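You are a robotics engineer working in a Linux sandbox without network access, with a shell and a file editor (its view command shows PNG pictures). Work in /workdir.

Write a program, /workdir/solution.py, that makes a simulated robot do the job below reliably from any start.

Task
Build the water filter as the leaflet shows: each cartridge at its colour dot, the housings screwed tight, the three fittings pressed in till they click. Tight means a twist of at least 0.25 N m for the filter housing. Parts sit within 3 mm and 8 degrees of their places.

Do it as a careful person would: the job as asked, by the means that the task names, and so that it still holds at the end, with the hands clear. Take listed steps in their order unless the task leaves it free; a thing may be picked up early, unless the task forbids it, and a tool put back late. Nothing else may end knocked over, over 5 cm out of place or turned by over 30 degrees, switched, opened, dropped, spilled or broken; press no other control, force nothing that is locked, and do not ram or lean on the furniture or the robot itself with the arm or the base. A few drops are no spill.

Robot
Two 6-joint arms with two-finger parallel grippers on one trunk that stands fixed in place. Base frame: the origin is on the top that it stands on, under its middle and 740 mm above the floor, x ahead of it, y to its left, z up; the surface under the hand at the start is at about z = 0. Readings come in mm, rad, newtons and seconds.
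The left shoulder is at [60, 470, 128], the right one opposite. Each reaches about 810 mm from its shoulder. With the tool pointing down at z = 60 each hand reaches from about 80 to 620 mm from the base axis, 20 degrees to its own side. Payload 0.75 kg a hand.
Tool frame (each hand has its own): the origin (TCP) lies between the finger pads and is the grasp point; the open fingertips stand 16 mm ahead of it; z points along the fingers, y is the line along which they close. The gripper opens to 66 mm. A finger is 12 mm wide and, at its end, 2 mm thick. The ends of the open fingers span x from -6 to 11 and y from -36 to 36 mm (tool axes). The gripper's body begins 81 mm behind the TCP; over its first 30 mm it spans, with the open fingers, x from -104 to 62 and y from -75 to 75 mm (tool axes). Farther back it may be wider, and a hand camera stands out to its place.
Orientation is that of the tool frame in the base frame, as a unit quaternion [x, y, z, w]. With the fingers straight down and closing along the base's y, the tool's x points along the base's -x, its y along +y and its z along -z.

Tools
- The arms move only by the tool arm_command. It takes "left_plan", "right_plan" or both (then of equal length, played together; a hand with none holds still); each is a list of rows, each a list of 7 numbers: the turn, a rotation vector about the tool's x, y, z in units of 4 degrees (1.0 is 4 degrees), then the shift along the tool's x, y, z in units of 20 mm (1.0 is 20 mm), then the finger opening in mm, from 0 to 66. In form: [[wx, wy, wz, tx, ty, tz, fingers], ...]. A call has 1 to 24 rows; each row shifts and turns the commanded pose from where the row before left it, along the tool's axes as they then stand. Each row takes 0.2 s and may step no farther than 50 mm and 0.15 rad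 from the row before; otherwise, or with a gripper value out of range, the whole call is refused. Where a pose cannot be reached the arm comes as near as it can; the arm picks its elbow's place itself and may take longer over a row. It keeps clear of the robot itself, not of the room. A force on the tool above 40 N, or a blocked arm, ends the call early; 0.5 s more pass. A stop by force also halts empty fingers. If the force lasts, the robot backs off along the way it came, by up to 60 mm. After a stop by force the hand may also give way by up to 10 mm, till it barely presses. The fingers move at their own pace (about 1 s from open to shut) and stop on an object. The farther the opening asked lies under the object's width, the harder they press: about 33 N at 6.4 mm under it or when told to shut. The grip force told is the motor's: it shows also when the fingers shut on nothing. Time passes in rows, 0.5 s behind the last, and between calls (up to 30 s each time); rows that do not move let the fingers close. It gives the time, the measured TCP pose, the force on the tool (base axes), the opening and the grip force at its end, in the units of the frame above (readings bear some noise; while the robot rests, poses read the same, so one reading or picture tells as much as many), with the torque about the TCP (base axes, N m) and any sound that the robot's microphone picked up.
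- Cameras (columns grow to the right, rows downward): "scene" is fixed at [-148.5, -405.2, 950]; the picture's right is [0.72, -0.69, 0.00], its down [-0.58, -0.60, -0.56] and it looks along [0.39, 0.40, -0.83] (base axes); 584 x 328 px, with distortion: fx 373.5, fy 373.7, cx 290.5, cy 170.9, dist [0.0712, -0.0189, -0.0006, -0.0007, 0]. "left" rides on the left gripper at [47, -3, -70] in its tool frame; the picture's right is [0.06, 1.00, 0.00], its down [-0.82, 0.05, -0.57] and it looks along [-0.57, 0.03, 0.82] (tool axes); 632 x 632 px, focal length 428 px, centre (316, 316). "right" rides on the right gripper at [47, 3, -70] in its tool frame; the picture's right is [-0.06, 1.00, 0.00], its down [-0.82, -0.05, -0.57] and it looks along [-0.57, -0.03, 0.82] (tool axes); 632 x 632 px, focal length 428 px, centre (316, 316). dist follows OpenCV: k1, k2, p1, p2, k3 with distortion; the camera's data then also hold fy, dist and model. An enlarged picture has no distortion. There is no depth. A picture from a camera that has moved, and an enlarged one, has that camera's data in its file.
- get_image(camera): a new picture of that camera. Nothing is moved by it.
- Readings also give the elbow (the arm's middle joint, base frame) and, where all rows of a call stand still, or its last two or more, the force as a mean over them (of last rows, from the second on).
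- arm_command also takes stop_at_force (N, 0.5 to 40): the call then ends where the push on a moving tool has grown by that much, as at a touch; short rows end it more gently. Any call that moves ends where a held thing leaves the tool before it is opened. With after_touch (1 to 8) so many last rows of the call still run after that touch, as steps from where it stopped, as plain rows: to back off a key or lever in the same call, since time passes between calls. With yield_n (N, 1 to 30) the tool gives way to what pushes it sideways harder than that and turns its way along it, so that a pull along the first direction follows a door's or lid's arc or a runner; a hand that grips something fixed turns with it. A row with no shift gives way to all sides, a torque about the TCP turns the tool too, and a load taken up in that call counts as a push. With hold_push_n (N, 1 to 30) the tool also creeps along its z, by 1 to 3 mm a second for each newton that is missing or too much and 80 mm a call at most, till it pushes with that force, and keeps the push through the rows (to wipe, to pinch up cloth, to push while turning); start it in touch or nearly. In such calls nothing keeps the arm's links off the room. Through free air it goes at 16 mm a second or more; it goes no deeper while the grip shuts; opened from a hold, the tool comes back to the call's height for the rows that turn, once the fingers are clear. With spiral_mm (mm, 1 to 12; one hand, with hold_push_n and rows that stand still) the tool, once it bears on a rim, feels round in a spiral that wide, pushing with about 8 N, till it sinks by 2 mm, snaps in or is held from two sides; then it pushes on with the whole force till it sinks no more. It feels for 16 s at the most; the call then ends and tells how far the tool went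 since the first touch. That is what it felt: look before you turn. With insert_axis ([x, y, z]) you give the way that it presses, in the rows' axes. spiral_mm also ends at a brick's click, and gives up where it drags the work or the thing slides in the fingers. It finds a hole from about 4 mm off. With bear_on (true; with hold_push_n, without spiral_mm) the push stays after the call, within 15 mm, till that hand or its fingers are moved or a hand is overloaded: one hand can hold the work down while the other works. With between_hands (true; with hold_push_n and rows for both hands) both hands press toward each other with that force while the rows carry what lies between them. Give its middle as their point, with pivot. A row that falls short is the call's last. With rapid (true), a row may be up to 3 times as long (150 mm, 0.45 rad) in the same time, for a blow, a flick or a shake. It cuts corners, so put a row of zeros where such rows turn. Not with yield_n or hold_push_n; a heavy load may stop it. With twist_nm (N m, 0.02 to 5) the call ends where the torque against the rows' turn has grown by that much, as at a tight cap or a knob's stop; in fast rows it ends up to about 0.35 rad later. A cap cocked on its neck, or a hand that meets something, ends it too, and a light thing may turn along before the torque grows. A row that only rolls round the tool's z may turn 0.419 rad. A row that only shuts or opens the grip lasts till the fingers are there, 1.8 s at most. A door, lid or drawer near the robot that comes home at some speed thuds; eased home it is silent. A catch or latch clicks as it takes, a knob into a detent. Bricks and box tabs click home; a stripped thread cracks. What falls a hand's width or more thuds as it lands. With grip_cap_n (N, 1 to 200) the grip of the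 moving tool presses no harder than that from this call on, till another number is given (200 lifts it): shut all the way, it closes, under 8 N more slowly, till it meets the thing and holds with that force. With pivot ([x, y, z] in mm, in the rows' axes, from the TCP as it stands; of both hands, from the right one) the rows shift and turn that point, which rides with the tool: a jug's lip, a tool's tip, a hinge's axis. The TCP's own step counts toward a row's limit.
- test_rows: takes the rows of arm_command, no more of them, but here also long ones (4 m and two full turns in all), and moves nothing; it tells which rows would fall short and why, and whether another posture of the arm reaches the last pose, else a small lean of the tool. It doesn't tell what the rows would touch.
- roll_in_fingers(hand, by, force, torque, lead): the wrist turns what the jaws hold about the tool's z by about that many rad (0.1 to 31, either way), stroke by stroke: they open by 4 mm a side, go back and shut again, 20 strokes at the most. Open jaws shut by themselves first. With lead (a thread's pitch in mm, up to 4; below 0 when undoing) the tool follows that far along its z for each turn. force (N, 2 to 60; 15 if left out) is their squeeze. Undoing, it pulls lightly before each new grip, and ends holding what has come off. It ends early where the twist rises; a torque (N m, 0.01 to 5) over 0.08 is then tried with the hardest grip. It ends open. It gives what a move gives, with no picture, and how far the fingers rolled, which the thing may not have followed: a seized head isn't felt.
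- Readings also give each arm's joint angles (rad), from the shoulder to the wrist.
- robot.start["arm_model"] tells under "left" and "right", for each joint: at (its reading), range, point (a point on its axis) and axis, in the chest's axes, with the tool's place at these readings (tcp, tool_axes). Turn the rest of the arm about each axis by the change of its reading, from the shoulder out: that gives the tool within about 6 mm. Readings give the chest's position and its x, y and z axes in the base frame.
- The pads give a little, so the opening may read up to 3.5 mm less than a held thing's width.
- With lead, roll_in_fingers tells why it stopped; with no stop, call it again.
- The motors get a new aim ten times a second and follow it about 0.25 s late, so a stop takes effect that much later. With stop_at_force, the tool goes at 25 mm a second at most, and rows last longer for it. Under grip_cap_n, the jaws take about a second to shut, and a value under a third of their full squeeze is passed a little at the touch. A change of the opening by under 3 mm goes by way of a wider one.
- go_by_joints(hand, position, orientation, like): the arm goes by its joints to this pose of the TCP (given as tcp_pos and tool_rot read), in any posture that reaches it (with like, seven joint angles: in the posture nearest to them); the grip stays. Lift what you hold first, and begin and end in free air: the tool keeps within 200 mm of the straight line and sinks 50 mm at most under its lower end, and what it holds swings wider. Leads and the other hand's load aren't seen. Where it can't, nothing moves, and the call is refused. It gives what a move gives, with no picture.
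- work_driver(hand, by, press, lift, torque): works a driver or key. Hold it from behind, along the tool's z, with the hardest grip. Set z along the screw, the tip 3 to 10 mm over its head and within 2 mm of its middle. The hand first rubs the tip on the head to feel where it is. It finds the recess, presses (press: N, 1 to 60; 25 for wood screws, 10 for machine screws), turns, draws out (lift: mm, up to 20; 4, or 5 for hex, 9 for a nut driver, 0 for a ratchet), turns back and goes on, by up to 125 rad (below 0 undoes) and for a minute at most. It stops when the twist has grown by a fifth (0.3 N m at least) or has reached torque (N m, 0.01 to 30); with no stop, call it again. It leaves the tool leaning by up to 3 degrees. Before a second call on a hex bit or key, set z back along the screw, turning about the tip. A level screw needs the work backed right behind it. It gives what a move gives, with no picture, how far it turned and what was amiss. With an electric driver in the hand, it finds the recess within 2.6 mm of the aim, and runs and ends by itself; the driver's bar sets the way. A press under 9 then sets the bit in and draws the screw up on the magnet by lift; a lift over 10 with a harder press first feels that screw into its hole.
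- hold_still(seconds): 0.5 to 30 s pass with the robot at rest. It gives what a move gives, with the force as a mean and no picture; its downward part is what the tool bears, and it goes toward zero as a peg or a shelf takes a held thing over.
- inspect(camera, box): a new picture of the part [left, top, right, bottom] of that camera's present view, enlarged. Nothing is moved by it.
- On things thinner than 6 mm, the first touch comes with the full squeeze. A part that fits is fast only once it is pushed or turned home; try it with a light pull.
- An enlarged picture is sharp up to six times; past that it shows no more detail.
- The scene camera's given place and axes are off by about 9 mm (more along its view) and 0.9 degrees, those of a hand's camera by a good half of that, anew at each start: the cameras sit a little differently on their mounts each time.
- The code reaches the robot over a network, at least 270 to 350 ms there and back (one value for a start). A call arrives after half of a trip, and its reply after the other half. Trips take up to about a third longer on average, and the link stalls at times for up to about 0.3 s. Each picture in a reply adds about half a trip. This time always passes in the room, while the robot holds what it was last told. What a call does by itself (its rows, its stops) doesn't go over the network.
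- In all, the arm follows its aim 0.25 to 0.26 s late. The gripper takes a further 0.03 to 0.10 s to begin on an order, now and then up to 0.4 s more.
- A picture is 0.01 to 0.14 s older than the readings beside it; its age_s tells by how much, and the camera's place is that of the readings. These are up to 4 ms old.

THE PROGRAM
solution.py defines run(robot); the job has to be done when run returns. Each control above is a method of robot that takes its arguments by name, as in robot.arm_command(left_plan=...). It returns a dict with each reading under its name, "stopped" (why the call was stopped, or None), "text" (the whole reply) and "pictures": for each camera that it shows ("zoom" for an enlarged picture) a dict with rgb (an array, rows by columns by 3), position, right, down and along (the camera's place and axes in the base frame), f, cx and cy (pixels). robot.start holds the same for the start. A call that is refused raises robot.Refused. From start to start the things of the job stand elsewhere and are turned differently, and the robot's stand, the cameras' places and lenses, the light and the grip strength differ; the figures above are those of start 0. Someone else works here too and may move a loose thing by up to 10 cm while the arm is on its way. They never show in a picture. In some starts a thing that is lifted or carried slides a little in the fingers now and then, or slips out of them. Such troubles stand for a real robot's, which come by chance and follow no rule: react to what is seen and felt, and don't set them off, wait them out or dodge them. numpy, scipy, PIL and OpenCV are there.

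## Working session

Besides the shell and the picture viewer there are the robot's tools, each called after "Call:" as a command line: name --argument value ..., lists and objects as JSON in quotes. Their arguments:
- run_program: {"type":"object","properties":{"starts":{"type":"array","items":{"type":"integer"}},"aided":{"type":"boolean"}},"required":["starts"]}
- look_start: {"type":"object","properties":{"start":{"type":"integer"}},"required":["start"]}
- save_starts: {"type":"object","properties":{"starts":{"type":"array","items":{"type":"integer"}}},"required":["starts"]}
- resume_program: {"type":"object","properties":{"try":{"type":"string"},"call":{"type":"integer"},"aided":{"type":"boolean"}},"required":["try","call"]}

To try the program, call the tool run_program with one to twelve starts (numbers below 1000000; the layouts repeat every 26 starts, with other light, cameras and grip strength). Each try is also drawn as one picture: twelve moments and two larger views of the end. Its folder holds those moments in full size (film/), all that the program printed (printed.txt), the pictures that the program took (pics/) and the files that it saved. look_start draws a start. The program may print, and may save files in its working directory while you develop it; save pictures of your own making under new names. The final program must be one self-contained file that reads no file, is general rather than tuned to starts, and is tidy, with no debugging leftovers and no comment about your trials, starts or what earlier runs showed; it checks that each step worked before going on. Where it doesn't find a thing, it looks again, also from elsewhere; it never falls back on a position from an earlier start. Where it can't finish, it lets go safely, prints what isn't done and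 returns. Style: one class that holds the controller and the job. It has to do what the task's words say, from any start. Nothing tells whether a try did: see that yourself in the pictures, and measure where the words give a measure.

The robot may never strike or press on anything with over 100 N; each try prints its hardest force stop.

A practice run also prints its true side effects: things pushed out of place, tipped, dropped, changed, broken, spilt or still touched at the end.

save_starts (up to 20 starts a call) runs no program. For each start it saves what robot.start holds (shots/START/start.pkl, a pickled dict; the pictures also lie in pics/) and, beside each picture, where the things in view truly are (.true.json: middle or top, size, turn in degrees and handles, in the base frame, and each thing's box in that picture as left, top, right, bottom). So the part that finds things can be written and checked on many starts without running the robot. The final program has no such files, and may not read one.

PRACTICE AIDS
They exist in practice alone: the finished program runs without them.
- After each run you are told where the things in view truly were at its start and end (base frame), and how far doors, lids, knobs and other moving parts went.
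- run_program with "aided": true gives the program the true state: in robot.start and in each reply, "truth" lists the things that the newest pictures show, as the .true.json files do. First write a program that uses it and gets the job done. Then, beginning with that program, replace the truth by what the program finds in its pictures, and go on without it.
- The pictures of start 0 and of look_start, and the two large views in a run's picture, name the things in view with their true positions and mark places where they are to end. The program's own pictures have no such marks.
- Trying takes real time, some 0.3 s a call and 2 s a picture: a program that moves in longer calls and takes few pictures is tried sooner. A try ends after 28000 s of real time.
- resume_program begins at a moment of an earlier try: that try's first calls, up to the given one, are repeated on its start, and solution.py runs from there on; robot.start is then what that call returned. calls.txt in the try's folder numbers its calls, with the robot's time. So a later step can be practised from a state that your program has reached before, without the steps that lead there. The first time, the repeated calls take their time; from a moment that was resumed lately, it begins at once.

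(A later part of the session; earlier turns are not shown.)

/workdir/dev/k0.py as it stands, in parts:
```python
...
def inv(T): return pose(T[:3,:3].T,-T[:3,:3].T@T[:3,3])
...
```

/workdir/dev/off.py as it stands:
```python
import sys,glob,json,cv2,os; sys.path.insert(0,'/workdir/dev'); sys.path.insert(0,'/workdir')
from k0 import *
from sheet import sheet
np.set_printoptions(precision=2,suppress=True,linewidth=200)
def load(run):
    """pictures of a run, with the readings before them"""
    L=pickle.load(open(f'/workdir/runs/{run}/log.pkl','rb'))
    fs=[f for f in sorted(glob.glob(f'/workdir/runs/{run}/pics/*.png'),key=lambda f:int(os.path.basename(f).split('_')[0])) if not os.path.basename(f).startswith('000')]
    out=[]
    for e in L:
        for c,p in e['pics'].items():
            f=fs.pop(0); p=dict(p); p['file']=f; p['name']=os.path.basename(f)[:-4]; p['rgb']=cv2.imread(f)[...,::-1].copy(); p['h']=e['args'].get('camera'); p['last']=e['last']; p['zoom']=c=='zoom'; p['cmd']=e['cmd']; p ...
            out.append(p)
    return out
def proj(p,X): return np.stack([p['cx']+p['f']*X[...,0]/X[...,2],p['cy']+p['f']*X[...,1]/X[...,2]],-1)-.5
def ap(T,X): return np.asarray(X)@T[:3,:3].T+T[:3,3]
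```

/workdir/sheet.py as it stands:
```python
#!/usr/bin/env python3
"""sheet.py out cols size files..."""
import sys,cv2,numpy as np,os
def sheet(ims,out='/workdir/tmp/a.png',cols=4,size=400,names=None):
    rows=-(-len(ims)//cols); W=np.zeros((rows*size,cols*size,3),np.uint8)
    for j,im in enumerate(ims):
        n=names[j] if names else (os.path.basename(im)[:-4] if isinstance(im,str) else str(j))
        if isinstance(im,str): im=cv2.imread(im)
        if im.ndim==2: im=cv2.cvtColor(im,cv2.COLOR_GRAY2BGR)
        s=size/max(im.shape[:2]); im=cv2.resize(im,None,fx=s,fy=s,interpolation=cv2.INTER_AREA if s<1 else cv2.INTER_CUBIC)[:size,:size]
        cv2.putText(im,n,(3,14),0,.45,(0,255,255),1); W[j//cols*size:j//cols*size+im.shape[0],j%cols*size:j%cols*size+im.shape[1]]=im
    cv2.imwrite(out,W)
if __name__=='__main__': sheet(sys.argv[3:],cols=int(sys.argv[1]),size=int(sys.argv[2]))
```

View /workdir/start0/pics/000_scene.png

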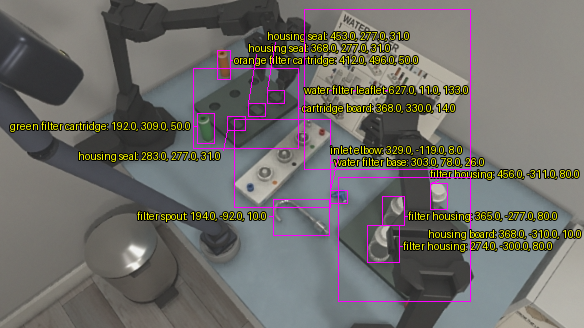

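```bash
cd /workdir && python3 lay.py && cp tmp/a.png tmp/lay.png && ls runs/006_start0/pics/*.png | wc -l && python3 sheet.py 8 240 $(ls runs/006_start0/pics/*zoom*.png) && cat dev/e3.py | head -60
```

```text
 0 base [303, 78, 26] y5 t0 | elbo [329, -119, 8] y63 t90 | spou [194, -92, 10] y101 t94 | stop ?? | leaf [627, 11, 133] y-90 t0 | 
 1 base [345, 6, 26] y68 t0 | elbo [560, -370, 8] y-18 t90 | spou [255, -450, 10] y4 t94 | stop [460, -480, 16] y-30 t0 | leaf [626, 26, 133] y-91 t0 | 
 2 base [303, 52, 26] y-65 t0 | elbo ?? | spou [266, -368, 25] y59 t90 | stop [76, -294, 16] y84 t0 | leaf [568, 60, 133] y-90 t0 | 
 3 base [325, 7, 26] y-77 t0 | elbo [172, -47, 8] y-68 t90 | spou [123, -262, 10] y102 t94 | stop [528, -343, 16] y-16 t0 | leaf [625, 32, 133] y-88 t0 | 
 4 base [263, 65, 26] y150 t0 | elbo [392, -453, 8] y143 t90 | spou [562, -406, 10] y31 t94 | stop [423, -390, 16] y3 t0 | leaf [584, 9, 133] y-90 t0 | 
 5 base [331, 104, 26] y-15 t0 | elbo [246, -441, 8] y141 t90 | spou [470, -446, 10] y-162 t94 | stop [313, -23, 16] y-129 t0 | leaf [618, 60, 133] y-90 t0 | 
 6 base [285, -1, 26] y177 t0 | elbo [222, -141, 8] y-22 t90 | spou [644, -387, 10] y172 t94 | stop [158, -100, 16] y152 t0 | leaf [623, 1, 133] y-90 t0 | 
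 7 base [323, -93, 26] y-170 t0 | elbo ?? | spou [539, -285, 10] y88 t94 | stop [83, -289, 16] y121 t0 | leaf [621, 26, 133] y-89 t0 | 
 8 base [270, 27, 26] y-166 t0 | elbo [105, -222, 8] y54 t90 | spou [489, -47, 13] y-170 t82 | stop [513, -49, 9] y101 t90 | leaf [623, 26, 133] y-88 t0 | 
 9 base [244, 65, 26] y-34 t0 | elbo [312, -107, 8] y-131 t90 | spou [485, -420, 10] y102 t94 | stop [460, -66, 16] y122 t0 | leaf [624, 42, 133] y-89 t0 | 
10 base [256, 59, 26] y10 t0 | elbo [279, -206, 8] y-77 t90 | spou [388, -122, 10] y16 t94 | stop ?? | leaf [618, 10, 133] y-90 t0 | 
11 base [238, -24, 26] y-125 t0 | elbo [600, -362, 8] y180 t90 | spou [400, -385, 89] y-89 t2 | stop [342, -467, 16] y-22 t0 | leaf [609, 33, 133] y-89 t0 | 
12 base [177, 61, 26] y73 t0 | elbo [432, -389, 8] y-78 t90 | spou [593, -159, 11] y58 t92 | stop [234, -398, 16] y-138 t0 | leaf [566, 81, 133] y-90 t0 | 
13 base [266, -56, 26] y-11 t0 | elbo [104, -209, 8] y124 t90 | spou [616, -178, 11] y81 t92 | stop [204, -376, 16] y161 t0 | leaf [587, 46, 133] y-93 t0 | 
14 base [273, 28, 26] y6 t0 | elbo [481, -462, 8] y-30 t90 | spou [263, -552, 9] y-90 t95 | stop [179, -230, 16] y-91 t0 | leaf [618, 10, 133] y-90 t0 | 
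15 base [226, 12, 26] y-96 t0 | elbo [500, -353, 8] y-12 t90 | spou [24, -157, 10] y172 t94 | stop [362, -466, 16] y80 t0 | leaf [581, 19, 133] y-91 t0 | 
16 base [339, 40, 26] y38 t0 | elbo [562, -267, 8] y-2 t90 | spou [393, -485, 10] y-176 t94 | stop [156, -143, 16] y16 t0 | leaf [625, -5, 133] y-91 t0 | 
17 base [373, 13, 26] y-87 t0 | elbo [180, -43, 8] y149 t90 | spou [235, -432, 19] y62 t95 | stop [464, -99, 16] y110 t0 | leaf [618, 10, 133] y-90 t0 | 
18 base [253, -34, 26] y153 t0 | elbo [601, -300, 8] y33 t90 | spou [571, -401, 10] y92 t94 | stop [452, -439, 16] y8 t0 | leaf [613, -22, 133] y-90 t0 | 
19 base [273, -7, 26] y-111 t0 | elbo [602, -267, 8] y28 t90 | spou [568, -426, 10] y49 t94 | stop [102, -328, 16] y16 t0 | leaf [618, 10, 133] y-90 t0 | 
20 base [390, -5, 26] y-87 t0 | elbo [378, -458, 8] y-107 t90 | spou [666, -270, 10] y118 t94 | stop [302, -66, 16] y-177 t0 | leaf [613, 46, 133] y-91 t0 | 
21 base [306, 11, 26] y-125 t0 | elbo [123, -293, 8] y112 t90 | spou [573, -375, 10] y92 t94 | stop [470, -174, 16] y29 t0 | leaf [624, -35, 133] y-91 t0 | 
22 base [256, 54, 26] y-163 t0 | elbo [604, -425, 8] y-51 t90 | spou [330, -112, 10] y31 t94 | stop [133, -155, 16] y-46 t0 | leaf [624, 34, 133] y-91 t0 | 
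23 base [261, 78, 26] y6 t0 | elbo [123, -293, 8] y-155 t90 | spou [454, -553, 10] y66 t94 | stop [214, -437, 16] y-78 t0 | leaf [606, -15, 133] y-89 t0 | 
24 base [252, 36, 26] y3 t0 | elbo [367, -94, 8] y-56 t90 | spou [510, -491, 10] y-9 t94 | stop [583, -364, 16] y-44 t0 | leaf [606, 2, 133] y-94 t0 | 
25 base [424, 6, 26] y80 t0 | elbo [69, -196, 8] y-104 t90 | spou [364, -499, 10] y-175 t94 | stop [253, -109, 16] y-152 t0 | leaf [627, 25, 133] y-90 t0 | 
26 base [303, 78, 26] y5 t0 | elbo [329, -119, 8] y63 t90 | spou [194, -92, 10] y101 t94 | stop [220, -431, 16] y-126 t0 | leaf [627, 10, 133] y-90 t0 | 
27 base [345, 6, 26] y68 t0 | elbo [560, -370, 8] y-18 t90 | spou [255, -449, 10] y4 t94 | stop [460, -480, 16] y-30 t0 | leaf [626, 27, 133] y-91 t0 | 
28 base [303, 52, 26] y-65 t0 | elbo [560, -238, 8] y32 t90 | spou [266, -368, 25] y59 t90 | stop [76, -294, 16] y84 t0 | leaf [568, 60, 133] y-90 t0 | 
29 base [325, 7, 26] y-77 t0 | elbo [172, -47, 8] y-68 t90 | spou [123, -262, 10] y102 t94 | stop [528, -343, 16] y-16 t0 | leaf [625, 32, 133] y-88 t0 | 
30 base [263, 65, 26] y150 t0 | elbo [392, -452, 8] y143 t90 | spou [563, -406, 10] y31 t94 | stop [423, -390, 16] y3 t0 | leaf [584, 9, 133] y-90 t0 | 
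31 base [331, 105, 26] y-15 t0 | elbo [246, -441, 8] y141 t90 | spou [470, -446, 10] y-162 t94 | stop [313, -23, 16] y-129 t0 | leaf [618, 60, 133] y-90 t0 | 
61
def run(robot):
    g=Rig(robot); rng=np.random.default_rng(1)
    b=tr(robot.start,'base')[0]; B=pose(rz(np.radians(b['yaw'])),[*b['centre'][:2],0])
    try:
        for h in SIDE: g.goj(h,pose(DOWN,[330,-470*SIDE[h],250]))
        for h in SIDE:
            Ts=[]
            while len(Ts)<36:
                P=(B@[rng.uniform(-70,70),0,30,1])[:3]
                T=view(h,P,rng.uniform(200,420),rng.uniform(-180,180),rng.uniform(-45,45),rng.uniform(-30,30),v=rng.uniform(-.35,-.15))
                if not ok(h,T): continue
                q=ik(h,T)
                if T[0,3]>420 or T[0,3]<170 or T[2,3]<(110 if abs(T[1,3])<110 else 200) or T[2,2]>-.65 or q[4]<.4: continue
                Ts.append(T)
            Ts.sort(key=lambda T:ik(h,T)[5]+rng.normal()*.5)
            for T in Ts:
                over(g,h,T,z=200,wait=2); g.pic(h)
            over(g,h,pose(DOWN,[330,-470*SIDE[h],250]))
        h='left'; n=B[:3,1]*np.sign(B[:3,1]@[1,1,0]); P=B[:3,3]+n*85+[0,0,35]
        az=np.arctan2(P[1]-470,P[0]-60); R=rz(az)@ry(-.15)@DOWN
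        g.grip[h]=0; over(g,h,pose(R,P))
        for i in range(1,12):
            r=g.lin(h,pose(R,P-n*10*i),step=5); b=tr(g.call('get_image',camera='scene'),'base')[0]
            print(r['left_tcp_pos'],r['left_contact_force'],b['centre'],b['yaw'])
            if np.linalg.norm(r['left_contact_force'])>25 or r['stopped']: break
    finally: g.save()
```

View /workdir/tmp/lay.png

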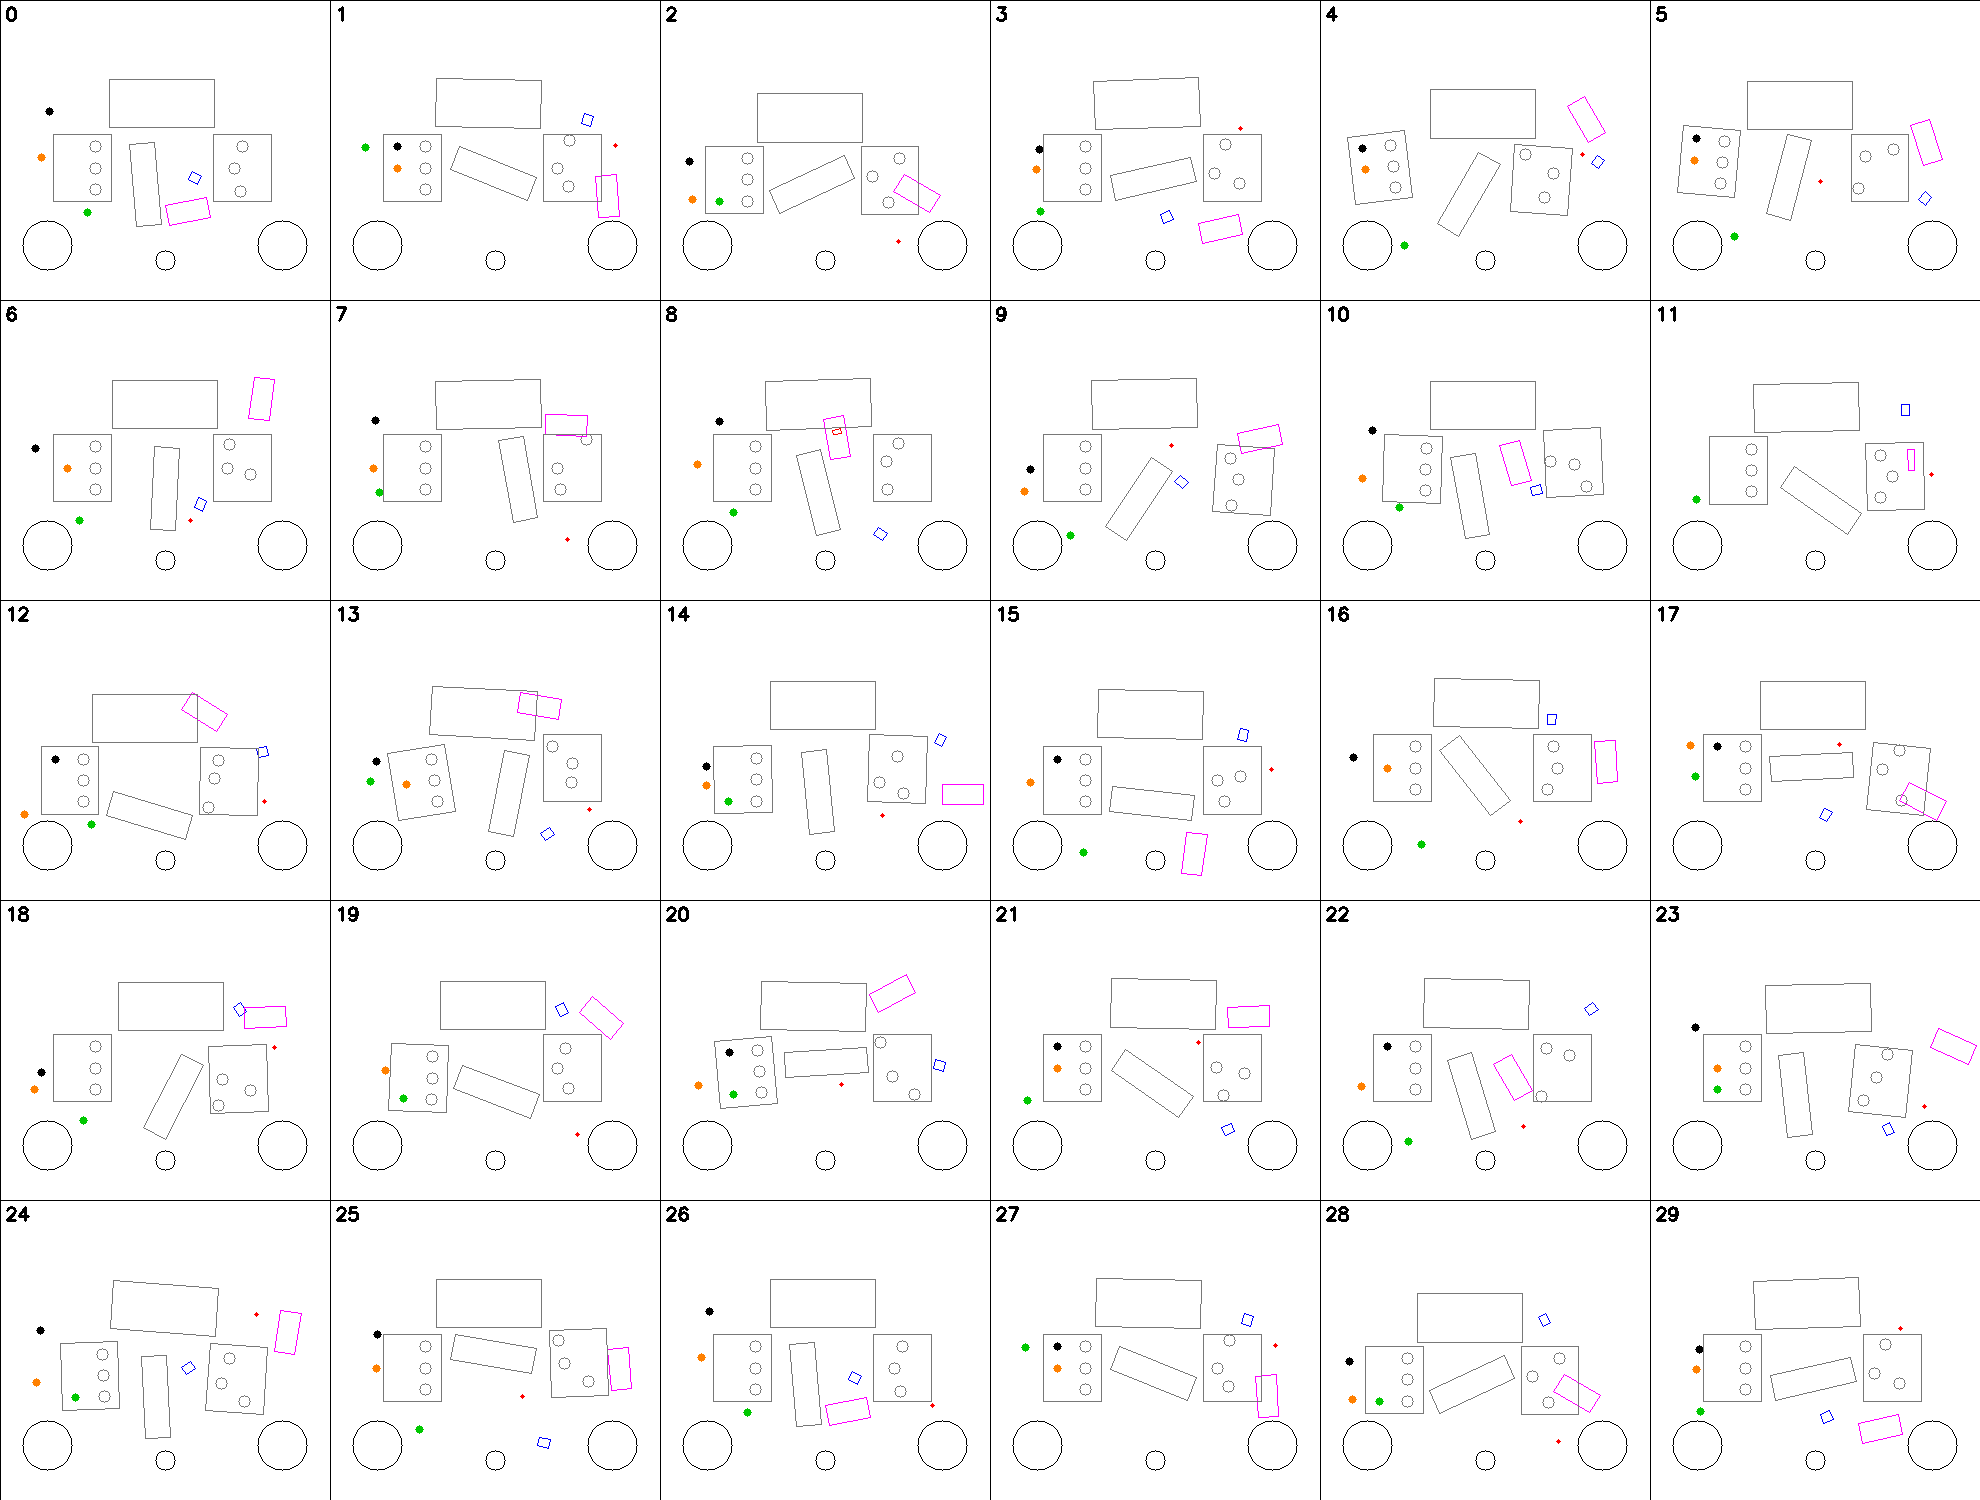

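View /workdir/tmp/a.png

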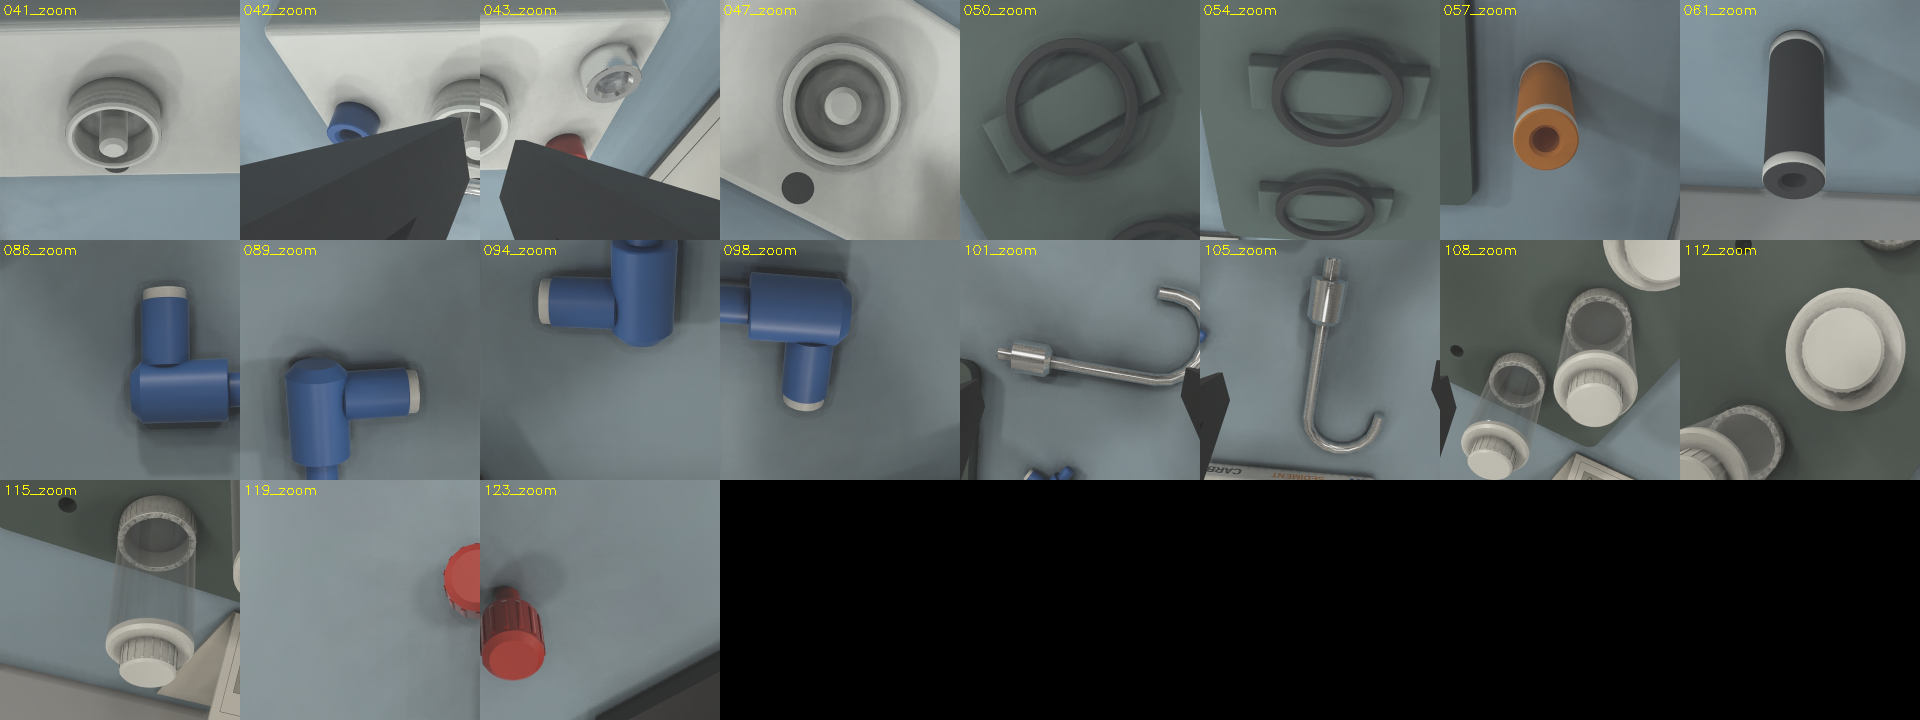

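```bash
cd /workdir/dev && python3 -c "
from off import *
for run in ['005_start0','006_start0']:
    P=load(run)
    print(run,[(p['name'],p['last'][p['h']+'_finger_gap']) for p in P if p['h']!='scene' and p['last'][p['h']+'_finger_gap']<60])
" ; cd ..; ls runs/003_start0/pics runs/004_start0/pics | head -40; python3 sheet.py 3 632 runs/007_start14/pics/000_left.png runs/007_start19/pics/000_right.png shots/24/pics/000_left.png; cat shots/3/pics/000_scene.true.json | head -c 1800
```

```text
005_start0 [('003_left', 49.8), ('005_left', 34.8), ('008_left', 19.9), ('010_left', 7.8), ('012_left', 0.4)]
006_start0 [('003_left', 34.8), ('006_left', 0.0), ('066_right', 35.1), ('068_right', 19.9), ('071_right', 0.0)]
runs/003_start0/pics:
000_left.json
000_left.png
000_right.json
000_right.png
000_scene.json
000_scene.png
001_zoom.json
001_zoom.png
003_left.json
003_left.png
004_zoom.json
004_zoom.png
005_zoom.json
005_zoom.png
006_zoom.json
006_zoom.png
007_zoom.json
007_zoom.png

runs/004_start0/pics:
000_left.json
000_left.png
000_right.json
000_right.png
000_scene.json
000_scene.png
{"time_s": 0.0, "things": [{"name": "water filter base", "centre": [325.0, 7.0, 26.0], "size": [330.0, 100.0, 52.0], "yaw": -77.0, "tilt": 0, "foot_top_z": [0.0, 52.0], "box": [280, 153, 358, 207]}, {"name": "housing seal", "centre": [283.0, 277.0, 31.0], "size": [55.0, 55.0, 5.0], "yaw": -90.0, "tilt": 0, "foot_top_z": [28.0, 33.0], "box": [262, 142, 275, 152]}, {"name": "orange filter cartridge", "centre": [362.0, 476.0, 50.0], "size": [34.0, 34.0, 100.0], "yaw": -52.0, "tilt": 0, "foot_top_z": [0.0, 100.0], "box": [248, 101, 257, 122]}, {"name": "housing seal", "centre": [368.0, 277.0, 31.0], "size": [55.0, 55.0, 5.0], "yaw": -90.0, "tilt": 0, "foot_top_z": [28.0, 33.0], "box": [277, 132, 289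, 142]}, {"name": "black filter cartridge", "centre": [443.0, 464.0, 50.0], "size": [34.0, 34.0, 100.0], "yaw": 55.0, "tilt": 0, "foot_top_z": [0.0, 100.0], "box": [264, 94, 272, 114]}, {"name": "housing seal", "centre": [453.0, 277.0, 31.0], "size": [55.0, 55.0, 5.0], "yaw": -90.0, "tilt": 0, "foot_top_z": [28.0, 33.0], "box": [290, 123, 303, 132]}, {"name": "green filter cartridge", "centre": [196.0, 458.0, 50.0], "size": [34.0, 34.0, 100.0], "yaw": -51.0, "tilt": 0, "foot_top_z": [0.0, 100.0], "box": [224, 126, 232, 142]}, {"name": "filter housing", "centre": [308.0, -338.0, 80.0], "size": [54.0, 54.0, 120.0], "yaw": 108.0, "tilt": 0, "foot_top_z": [20.0, 140.0], "box": [379, 217, 391, 240]}, {"name": "filter housing", "centre": [347.0, -237.0, 80.0], "size": [54.0, 54.0, 120.0], "yaw": -157.0, "tilt": 0, "foot_top_z": [20.0, 140.0]}, {"name": "filter housing", "centre": [461.0, -281.0, 80.0], "size": [54.0, 54.0, 120.0], "yaw": 81.0, "tilt": 0, "foot_top_z": [20.0, 140.0], "box": [387, 181, 405, 207]}, {"name": "inlet elbow", "centre": [172.0, -47.0, 8.0], "size": [18.0, 35.0
```

View /workdir/tmp/a.png

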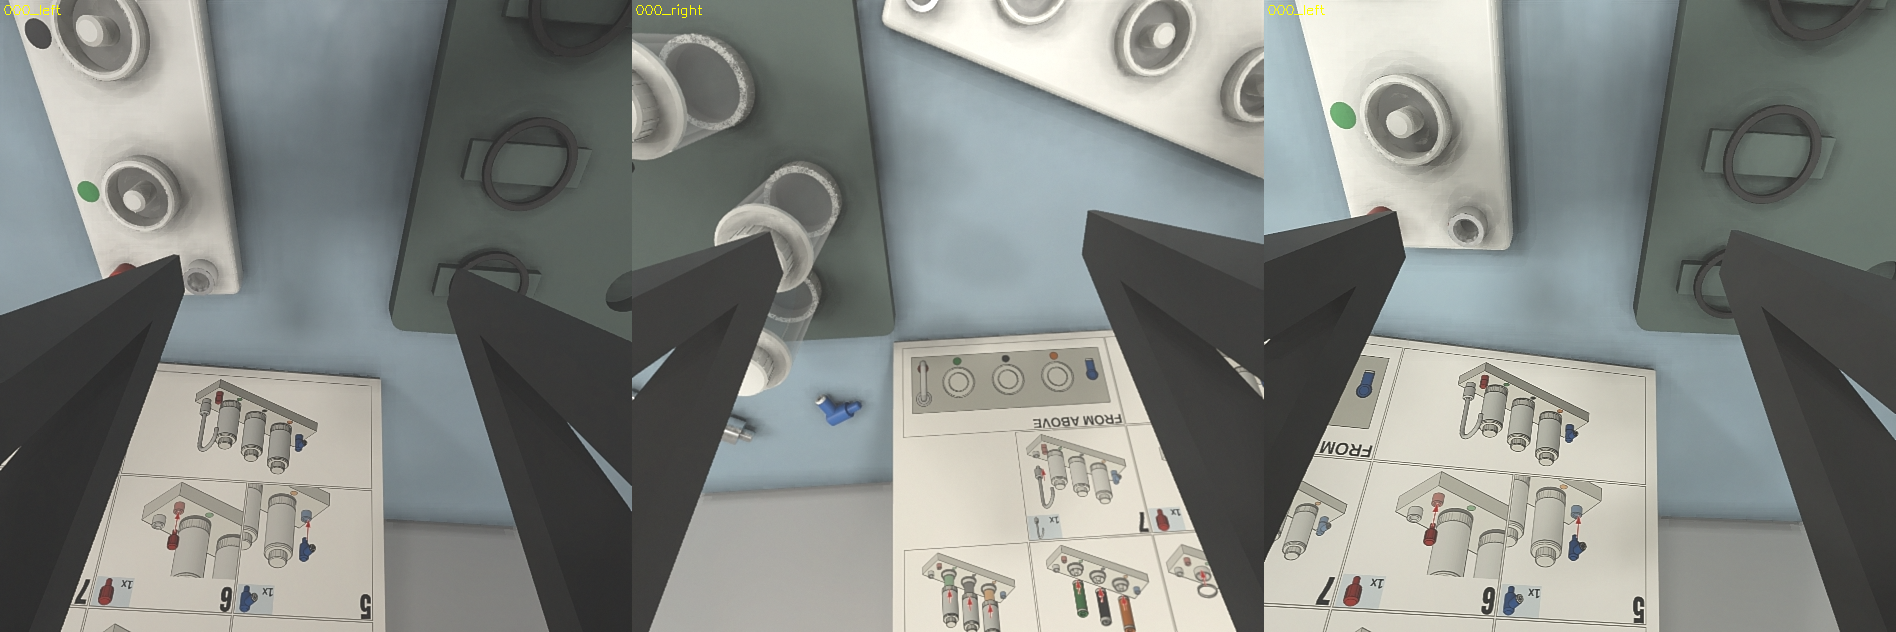

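```bash
mkdir -p /workdir/dev/src && cd /workdir/dev/src && cat > a_geo.py <<'EOF'
"""Builds the water filter with two arms and their hand cameras.

The arms first calibrate themselves on pictures of the filter's base and survey the table. Each part is then found
by fitting its outline to pictures, picked up, passed from hand to hand where reach or attitude ask for it, put in
its place, screwed or pressed home, and checked. Lengths are in mm, angles in rad, and poses are 4 x 4 matrices.
"""
import heapq
import itertools
from types import SimpleNamespace as Record

import cv2
import numpy as np
from scipy.spatial import ConvexHull
from scipy.spatial.transform import Rotation

# ---------------------------------------------------------------------------------------------------------- poses

X, Y, Z = np.eye(3)
ORIGIN = np.zeros(3)
norm = np.linalg.norm


def unit(v):
    return v / np.maximum(norm(v, axis=-1, keepdims=True), 1e-12)


def ramp(x, zero, one):
    return np.clip((x - zero) / (one - zero), 0, 1)


def round_angles(count):
    return np.arange(count) * 2 * np.pi / count


def pose(turn=ORIGIN, shift=ORIGIN):
    """Poses from rotation vectors and shifts."""
    turn, shift = np.broadcast_arrays(np.asarray(turn, float), np.asarray(shift, float))
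    angle = norm(turn, axis=-1)[..., None, None]
    K = np.zeros(turn.shape[:-1] + (4, 4))
    K[..., [2, 0, 1], [1, 2, 0]] = unit(turn)
    K = K - K.swapaxes(-1, -2)
    T = np.eye(4) + np.sin(angle) * K + (1 - np.cos(angle)) * (K @ K)
    T[..., :3, 3] = shift
    return T


def spin(axis, angle):
    return pose(np.multiply.outer(angle, axis))


def moved(shift):
    return pose(shift=shift)


def frame(y, z, origin=ORIGIN):
    """Poses from their y and z axes."""
    columns = np.stack(np.broadcast_arrays(np.cross(y, z), y, z, origin), -1)
    return np.concatenate([columns, np.broadcast_to([0, 0, 0, 1.0], columns.shape[:-2] + (1, 4))], -2)


def inverse(T):
    return np.linalg.inv(T)


def apply(T, points):
    return np.asarray(points) @ T[..., :3, :3].swapaxes(-1, -2) + T[..., None, :3, 3]


def place(T, point):
    return T[..., :3, :3] @ np.asarray(point, float) + T[..., :3, 3]


def twist(T):
    """Rotation vectors and shifts of poses, six numbers each."""
    return np.concatenate([Rotation.from_matrix(T[..., :3, :3]).as_rotvec(), T[..., :3, 3]], -1)


def untwist(v):
    return pose(v[..., :3], v[..., 3:])


def adjoint(T):
    """Carries a small twist from the frame T into its parent."""
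    R = T[:3, :3]
    return np.block([[R, np.zeros((3, 3))], [np.cross(T[:3, 3], R.T).T, R]])


def angle_between(a, b):
    return np.arccos(np.clip((unit(a) * unit(b)).sum(-1), -1, 1))


# ----------------------------------------------------------------------------------------------------------- arms

SIDE = {"left": -1.0, "right": 1.0}
MOUNT = {"left": pose((-0.4905, -0.4616, 1.4583), (47.0, -2.75, -70.5)),
         "right": pose((-0.4691, -0.4984, 1.5747), (47.0, 2.75, -70.5))}
LINKS = np.array([(0, 0, 0), (0, 0, 0), (59.55, 0, 300), (0, 0, 200), (0, 0, 100), (0, 0, 70), (0, 0, 129.8)])
MASSES = (0.8, 0.79, 0.32, 0.41, 0.115, 0.75)
MASS_CENTRES = ((0, 0, 0), (20, 0, 206), (0, 0, 106), (0, 0, 51), (0, 0, 47), (-10, 0, 40))
# The joints keep to a box that leaves out the stretched elbow and the straight wrist.
JOINT_LOW = np.array([-2.2, -1.45, 0.40, -2.9, 0.3, -2.95])
JOINT_HIGH = np.array([2.2, 1.17, 2.85, 2.9, 2.12, 2.95])
SAG = np.array([0, 2.4, 2.4, 12, 12, 0]) * 1e-3             # rad per N m of the arm's own weight
PLAY = np.array([5, 13, 10, 3, 4, 6]) * 1e-3                # rad by which friction holds a joint behind its aim
STIFFNESS = np.array([150.0, 250, 225, 60, 106, 40])        # N m per rad
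# How far the frames of the six joints and of the camera may lie from the drawing: turns, then shifts.
BUILD_SPREAD = np.array([[0.007, 0.007, 0.016, 5, 5, 4], [0.0015, 0.015, 0.0015, 0.5, 0.5, 0.5],
                         [0.0015, 0.015, 0.0015, 0.5, 0.5, 0.5], [0.0015, 0.0015, 0.05, 0.5, 0.5, 0.5],
                         [0.0015, 0.05, 0.0015, 0.5, 0.5, 0.5], [0.0015, 0.0015, 0.05, 0.5, 0.5, 0.5],
                         [0.012, 0.012, 0.012, 5, 5, 9]])


def make_build(hand, errors=np.zeros((7, 6))):
    """The geometry of one arm with the given errors in its frames."""
    side = SIDE[hand]
    shoulder = np.array([60, -470 * side, 128])
    axes = np.array([side * Z, Y, Y, side * Z, Y, side * Z])
    links = moved(LINKS)
    links[0] = moved(shoulder)
    links[:6] = links[:6] @ untwist(errors[:6])
    return Record(side=side, shoulder=shoulder, axes=axes, links=links, errors=errors,
                  offsets=(errors[:6, :3] * axes).sum(1), mount=MOUNT[hand] @ untwist(errors[6]))


def chain(build, q):
    """The frames of the six links and of the tool."""
    frames = [np.eye(4)]
    for j in range(6):
        frames.append(frames[-1] @ build.links[j] @ spin(build.axes[j], q[..., j]))
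    return frames[1:] + [frames[-1] @ build.links[6]]


def tool_pose(build, q):
    return chain(build, q)[-1]


def joints_for(build, T, rounds=3):
    """The joint readings that bring the tool to T. Out of reach, the elbow comes out stretched."""
    upper, bend, fore = norm(LINKS[2]), np.arctan2(LINKS[2, 0], LINKS[2, 2]), LINKS[3:5, 2].sum()
    aim, side = T, build.side
    for remaining in range(rounds, 0, -1):
        x, y, z = np.moveaxis(place(aim, -LINKS[5:].sum(0)) - build.shoulder, -1, 0)
        elbow = np.arccos(np.clip((x * x + y * y + z * z - upper ** 2 - fore ** 2) / (2 * upper * fore), -1, 1))
        lift = np.arctan2(np.hypot(x, y), z) - np.arctan2(fore * np.sin(elbow), upper + fore * np.cos(elbow))
        swing = np.arctan2(y, x)
        M = spin(Y, -lift - elbow) @ spin(Z, -swing) @ aim
        q = np.stack([side * swing, lift - bend, elbow + bend, side * np.arctan2(M[..., 1, 2], M[..., 0, 2]),
                      np.arccos(np.clip(M[..., 2, 2], -1, 1)), side * np.arctan2(M[..., 2, 1], -M[..., 2, 0])], -1)
        q = q - build.offsets
        if remaining > 1:
            aim = np.where(elbow[..., None, None] > 0, T @ inverse(tool_pose(build, q)) @ aim, aim)
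    return q


def joint_room(q):
    """How far the joints lie inside their box; below zero they lie outside."""
    return np.minimum(q - JOINT_LOW, JOINT_HIGH - q).min(-1)


def joint_torques(build, frames, point, force, upto=6):
    """Torques (N m) that a force at a point puts on the first joints."""
    return np.stack([(np.cross(point - F[..., :3, 3], force) * (F[..., :3, :3] @ axis)).sum(-1) * (j < upto) / 1000
                     for j, (F, axis) in enumerate(zip(frames, build.axes))], -1)


def sag(build, q):
    """How far the joints sink from their aims under the arm's weight."""
    frames = chain(build, q)
    return SAG * sum(joint_torques(build, frames, place(frames[k], MASS_CENTRES[k]), -9.81 * MASSES[k] * Z, k + 1)
                     for k in range(1, 6))


EOF
cd /workdir && python3 sheet.py 3 632 runs/006_start0/pics/{041,047,050,057,105,115}_zoom.png
```

```text
(no output)
```

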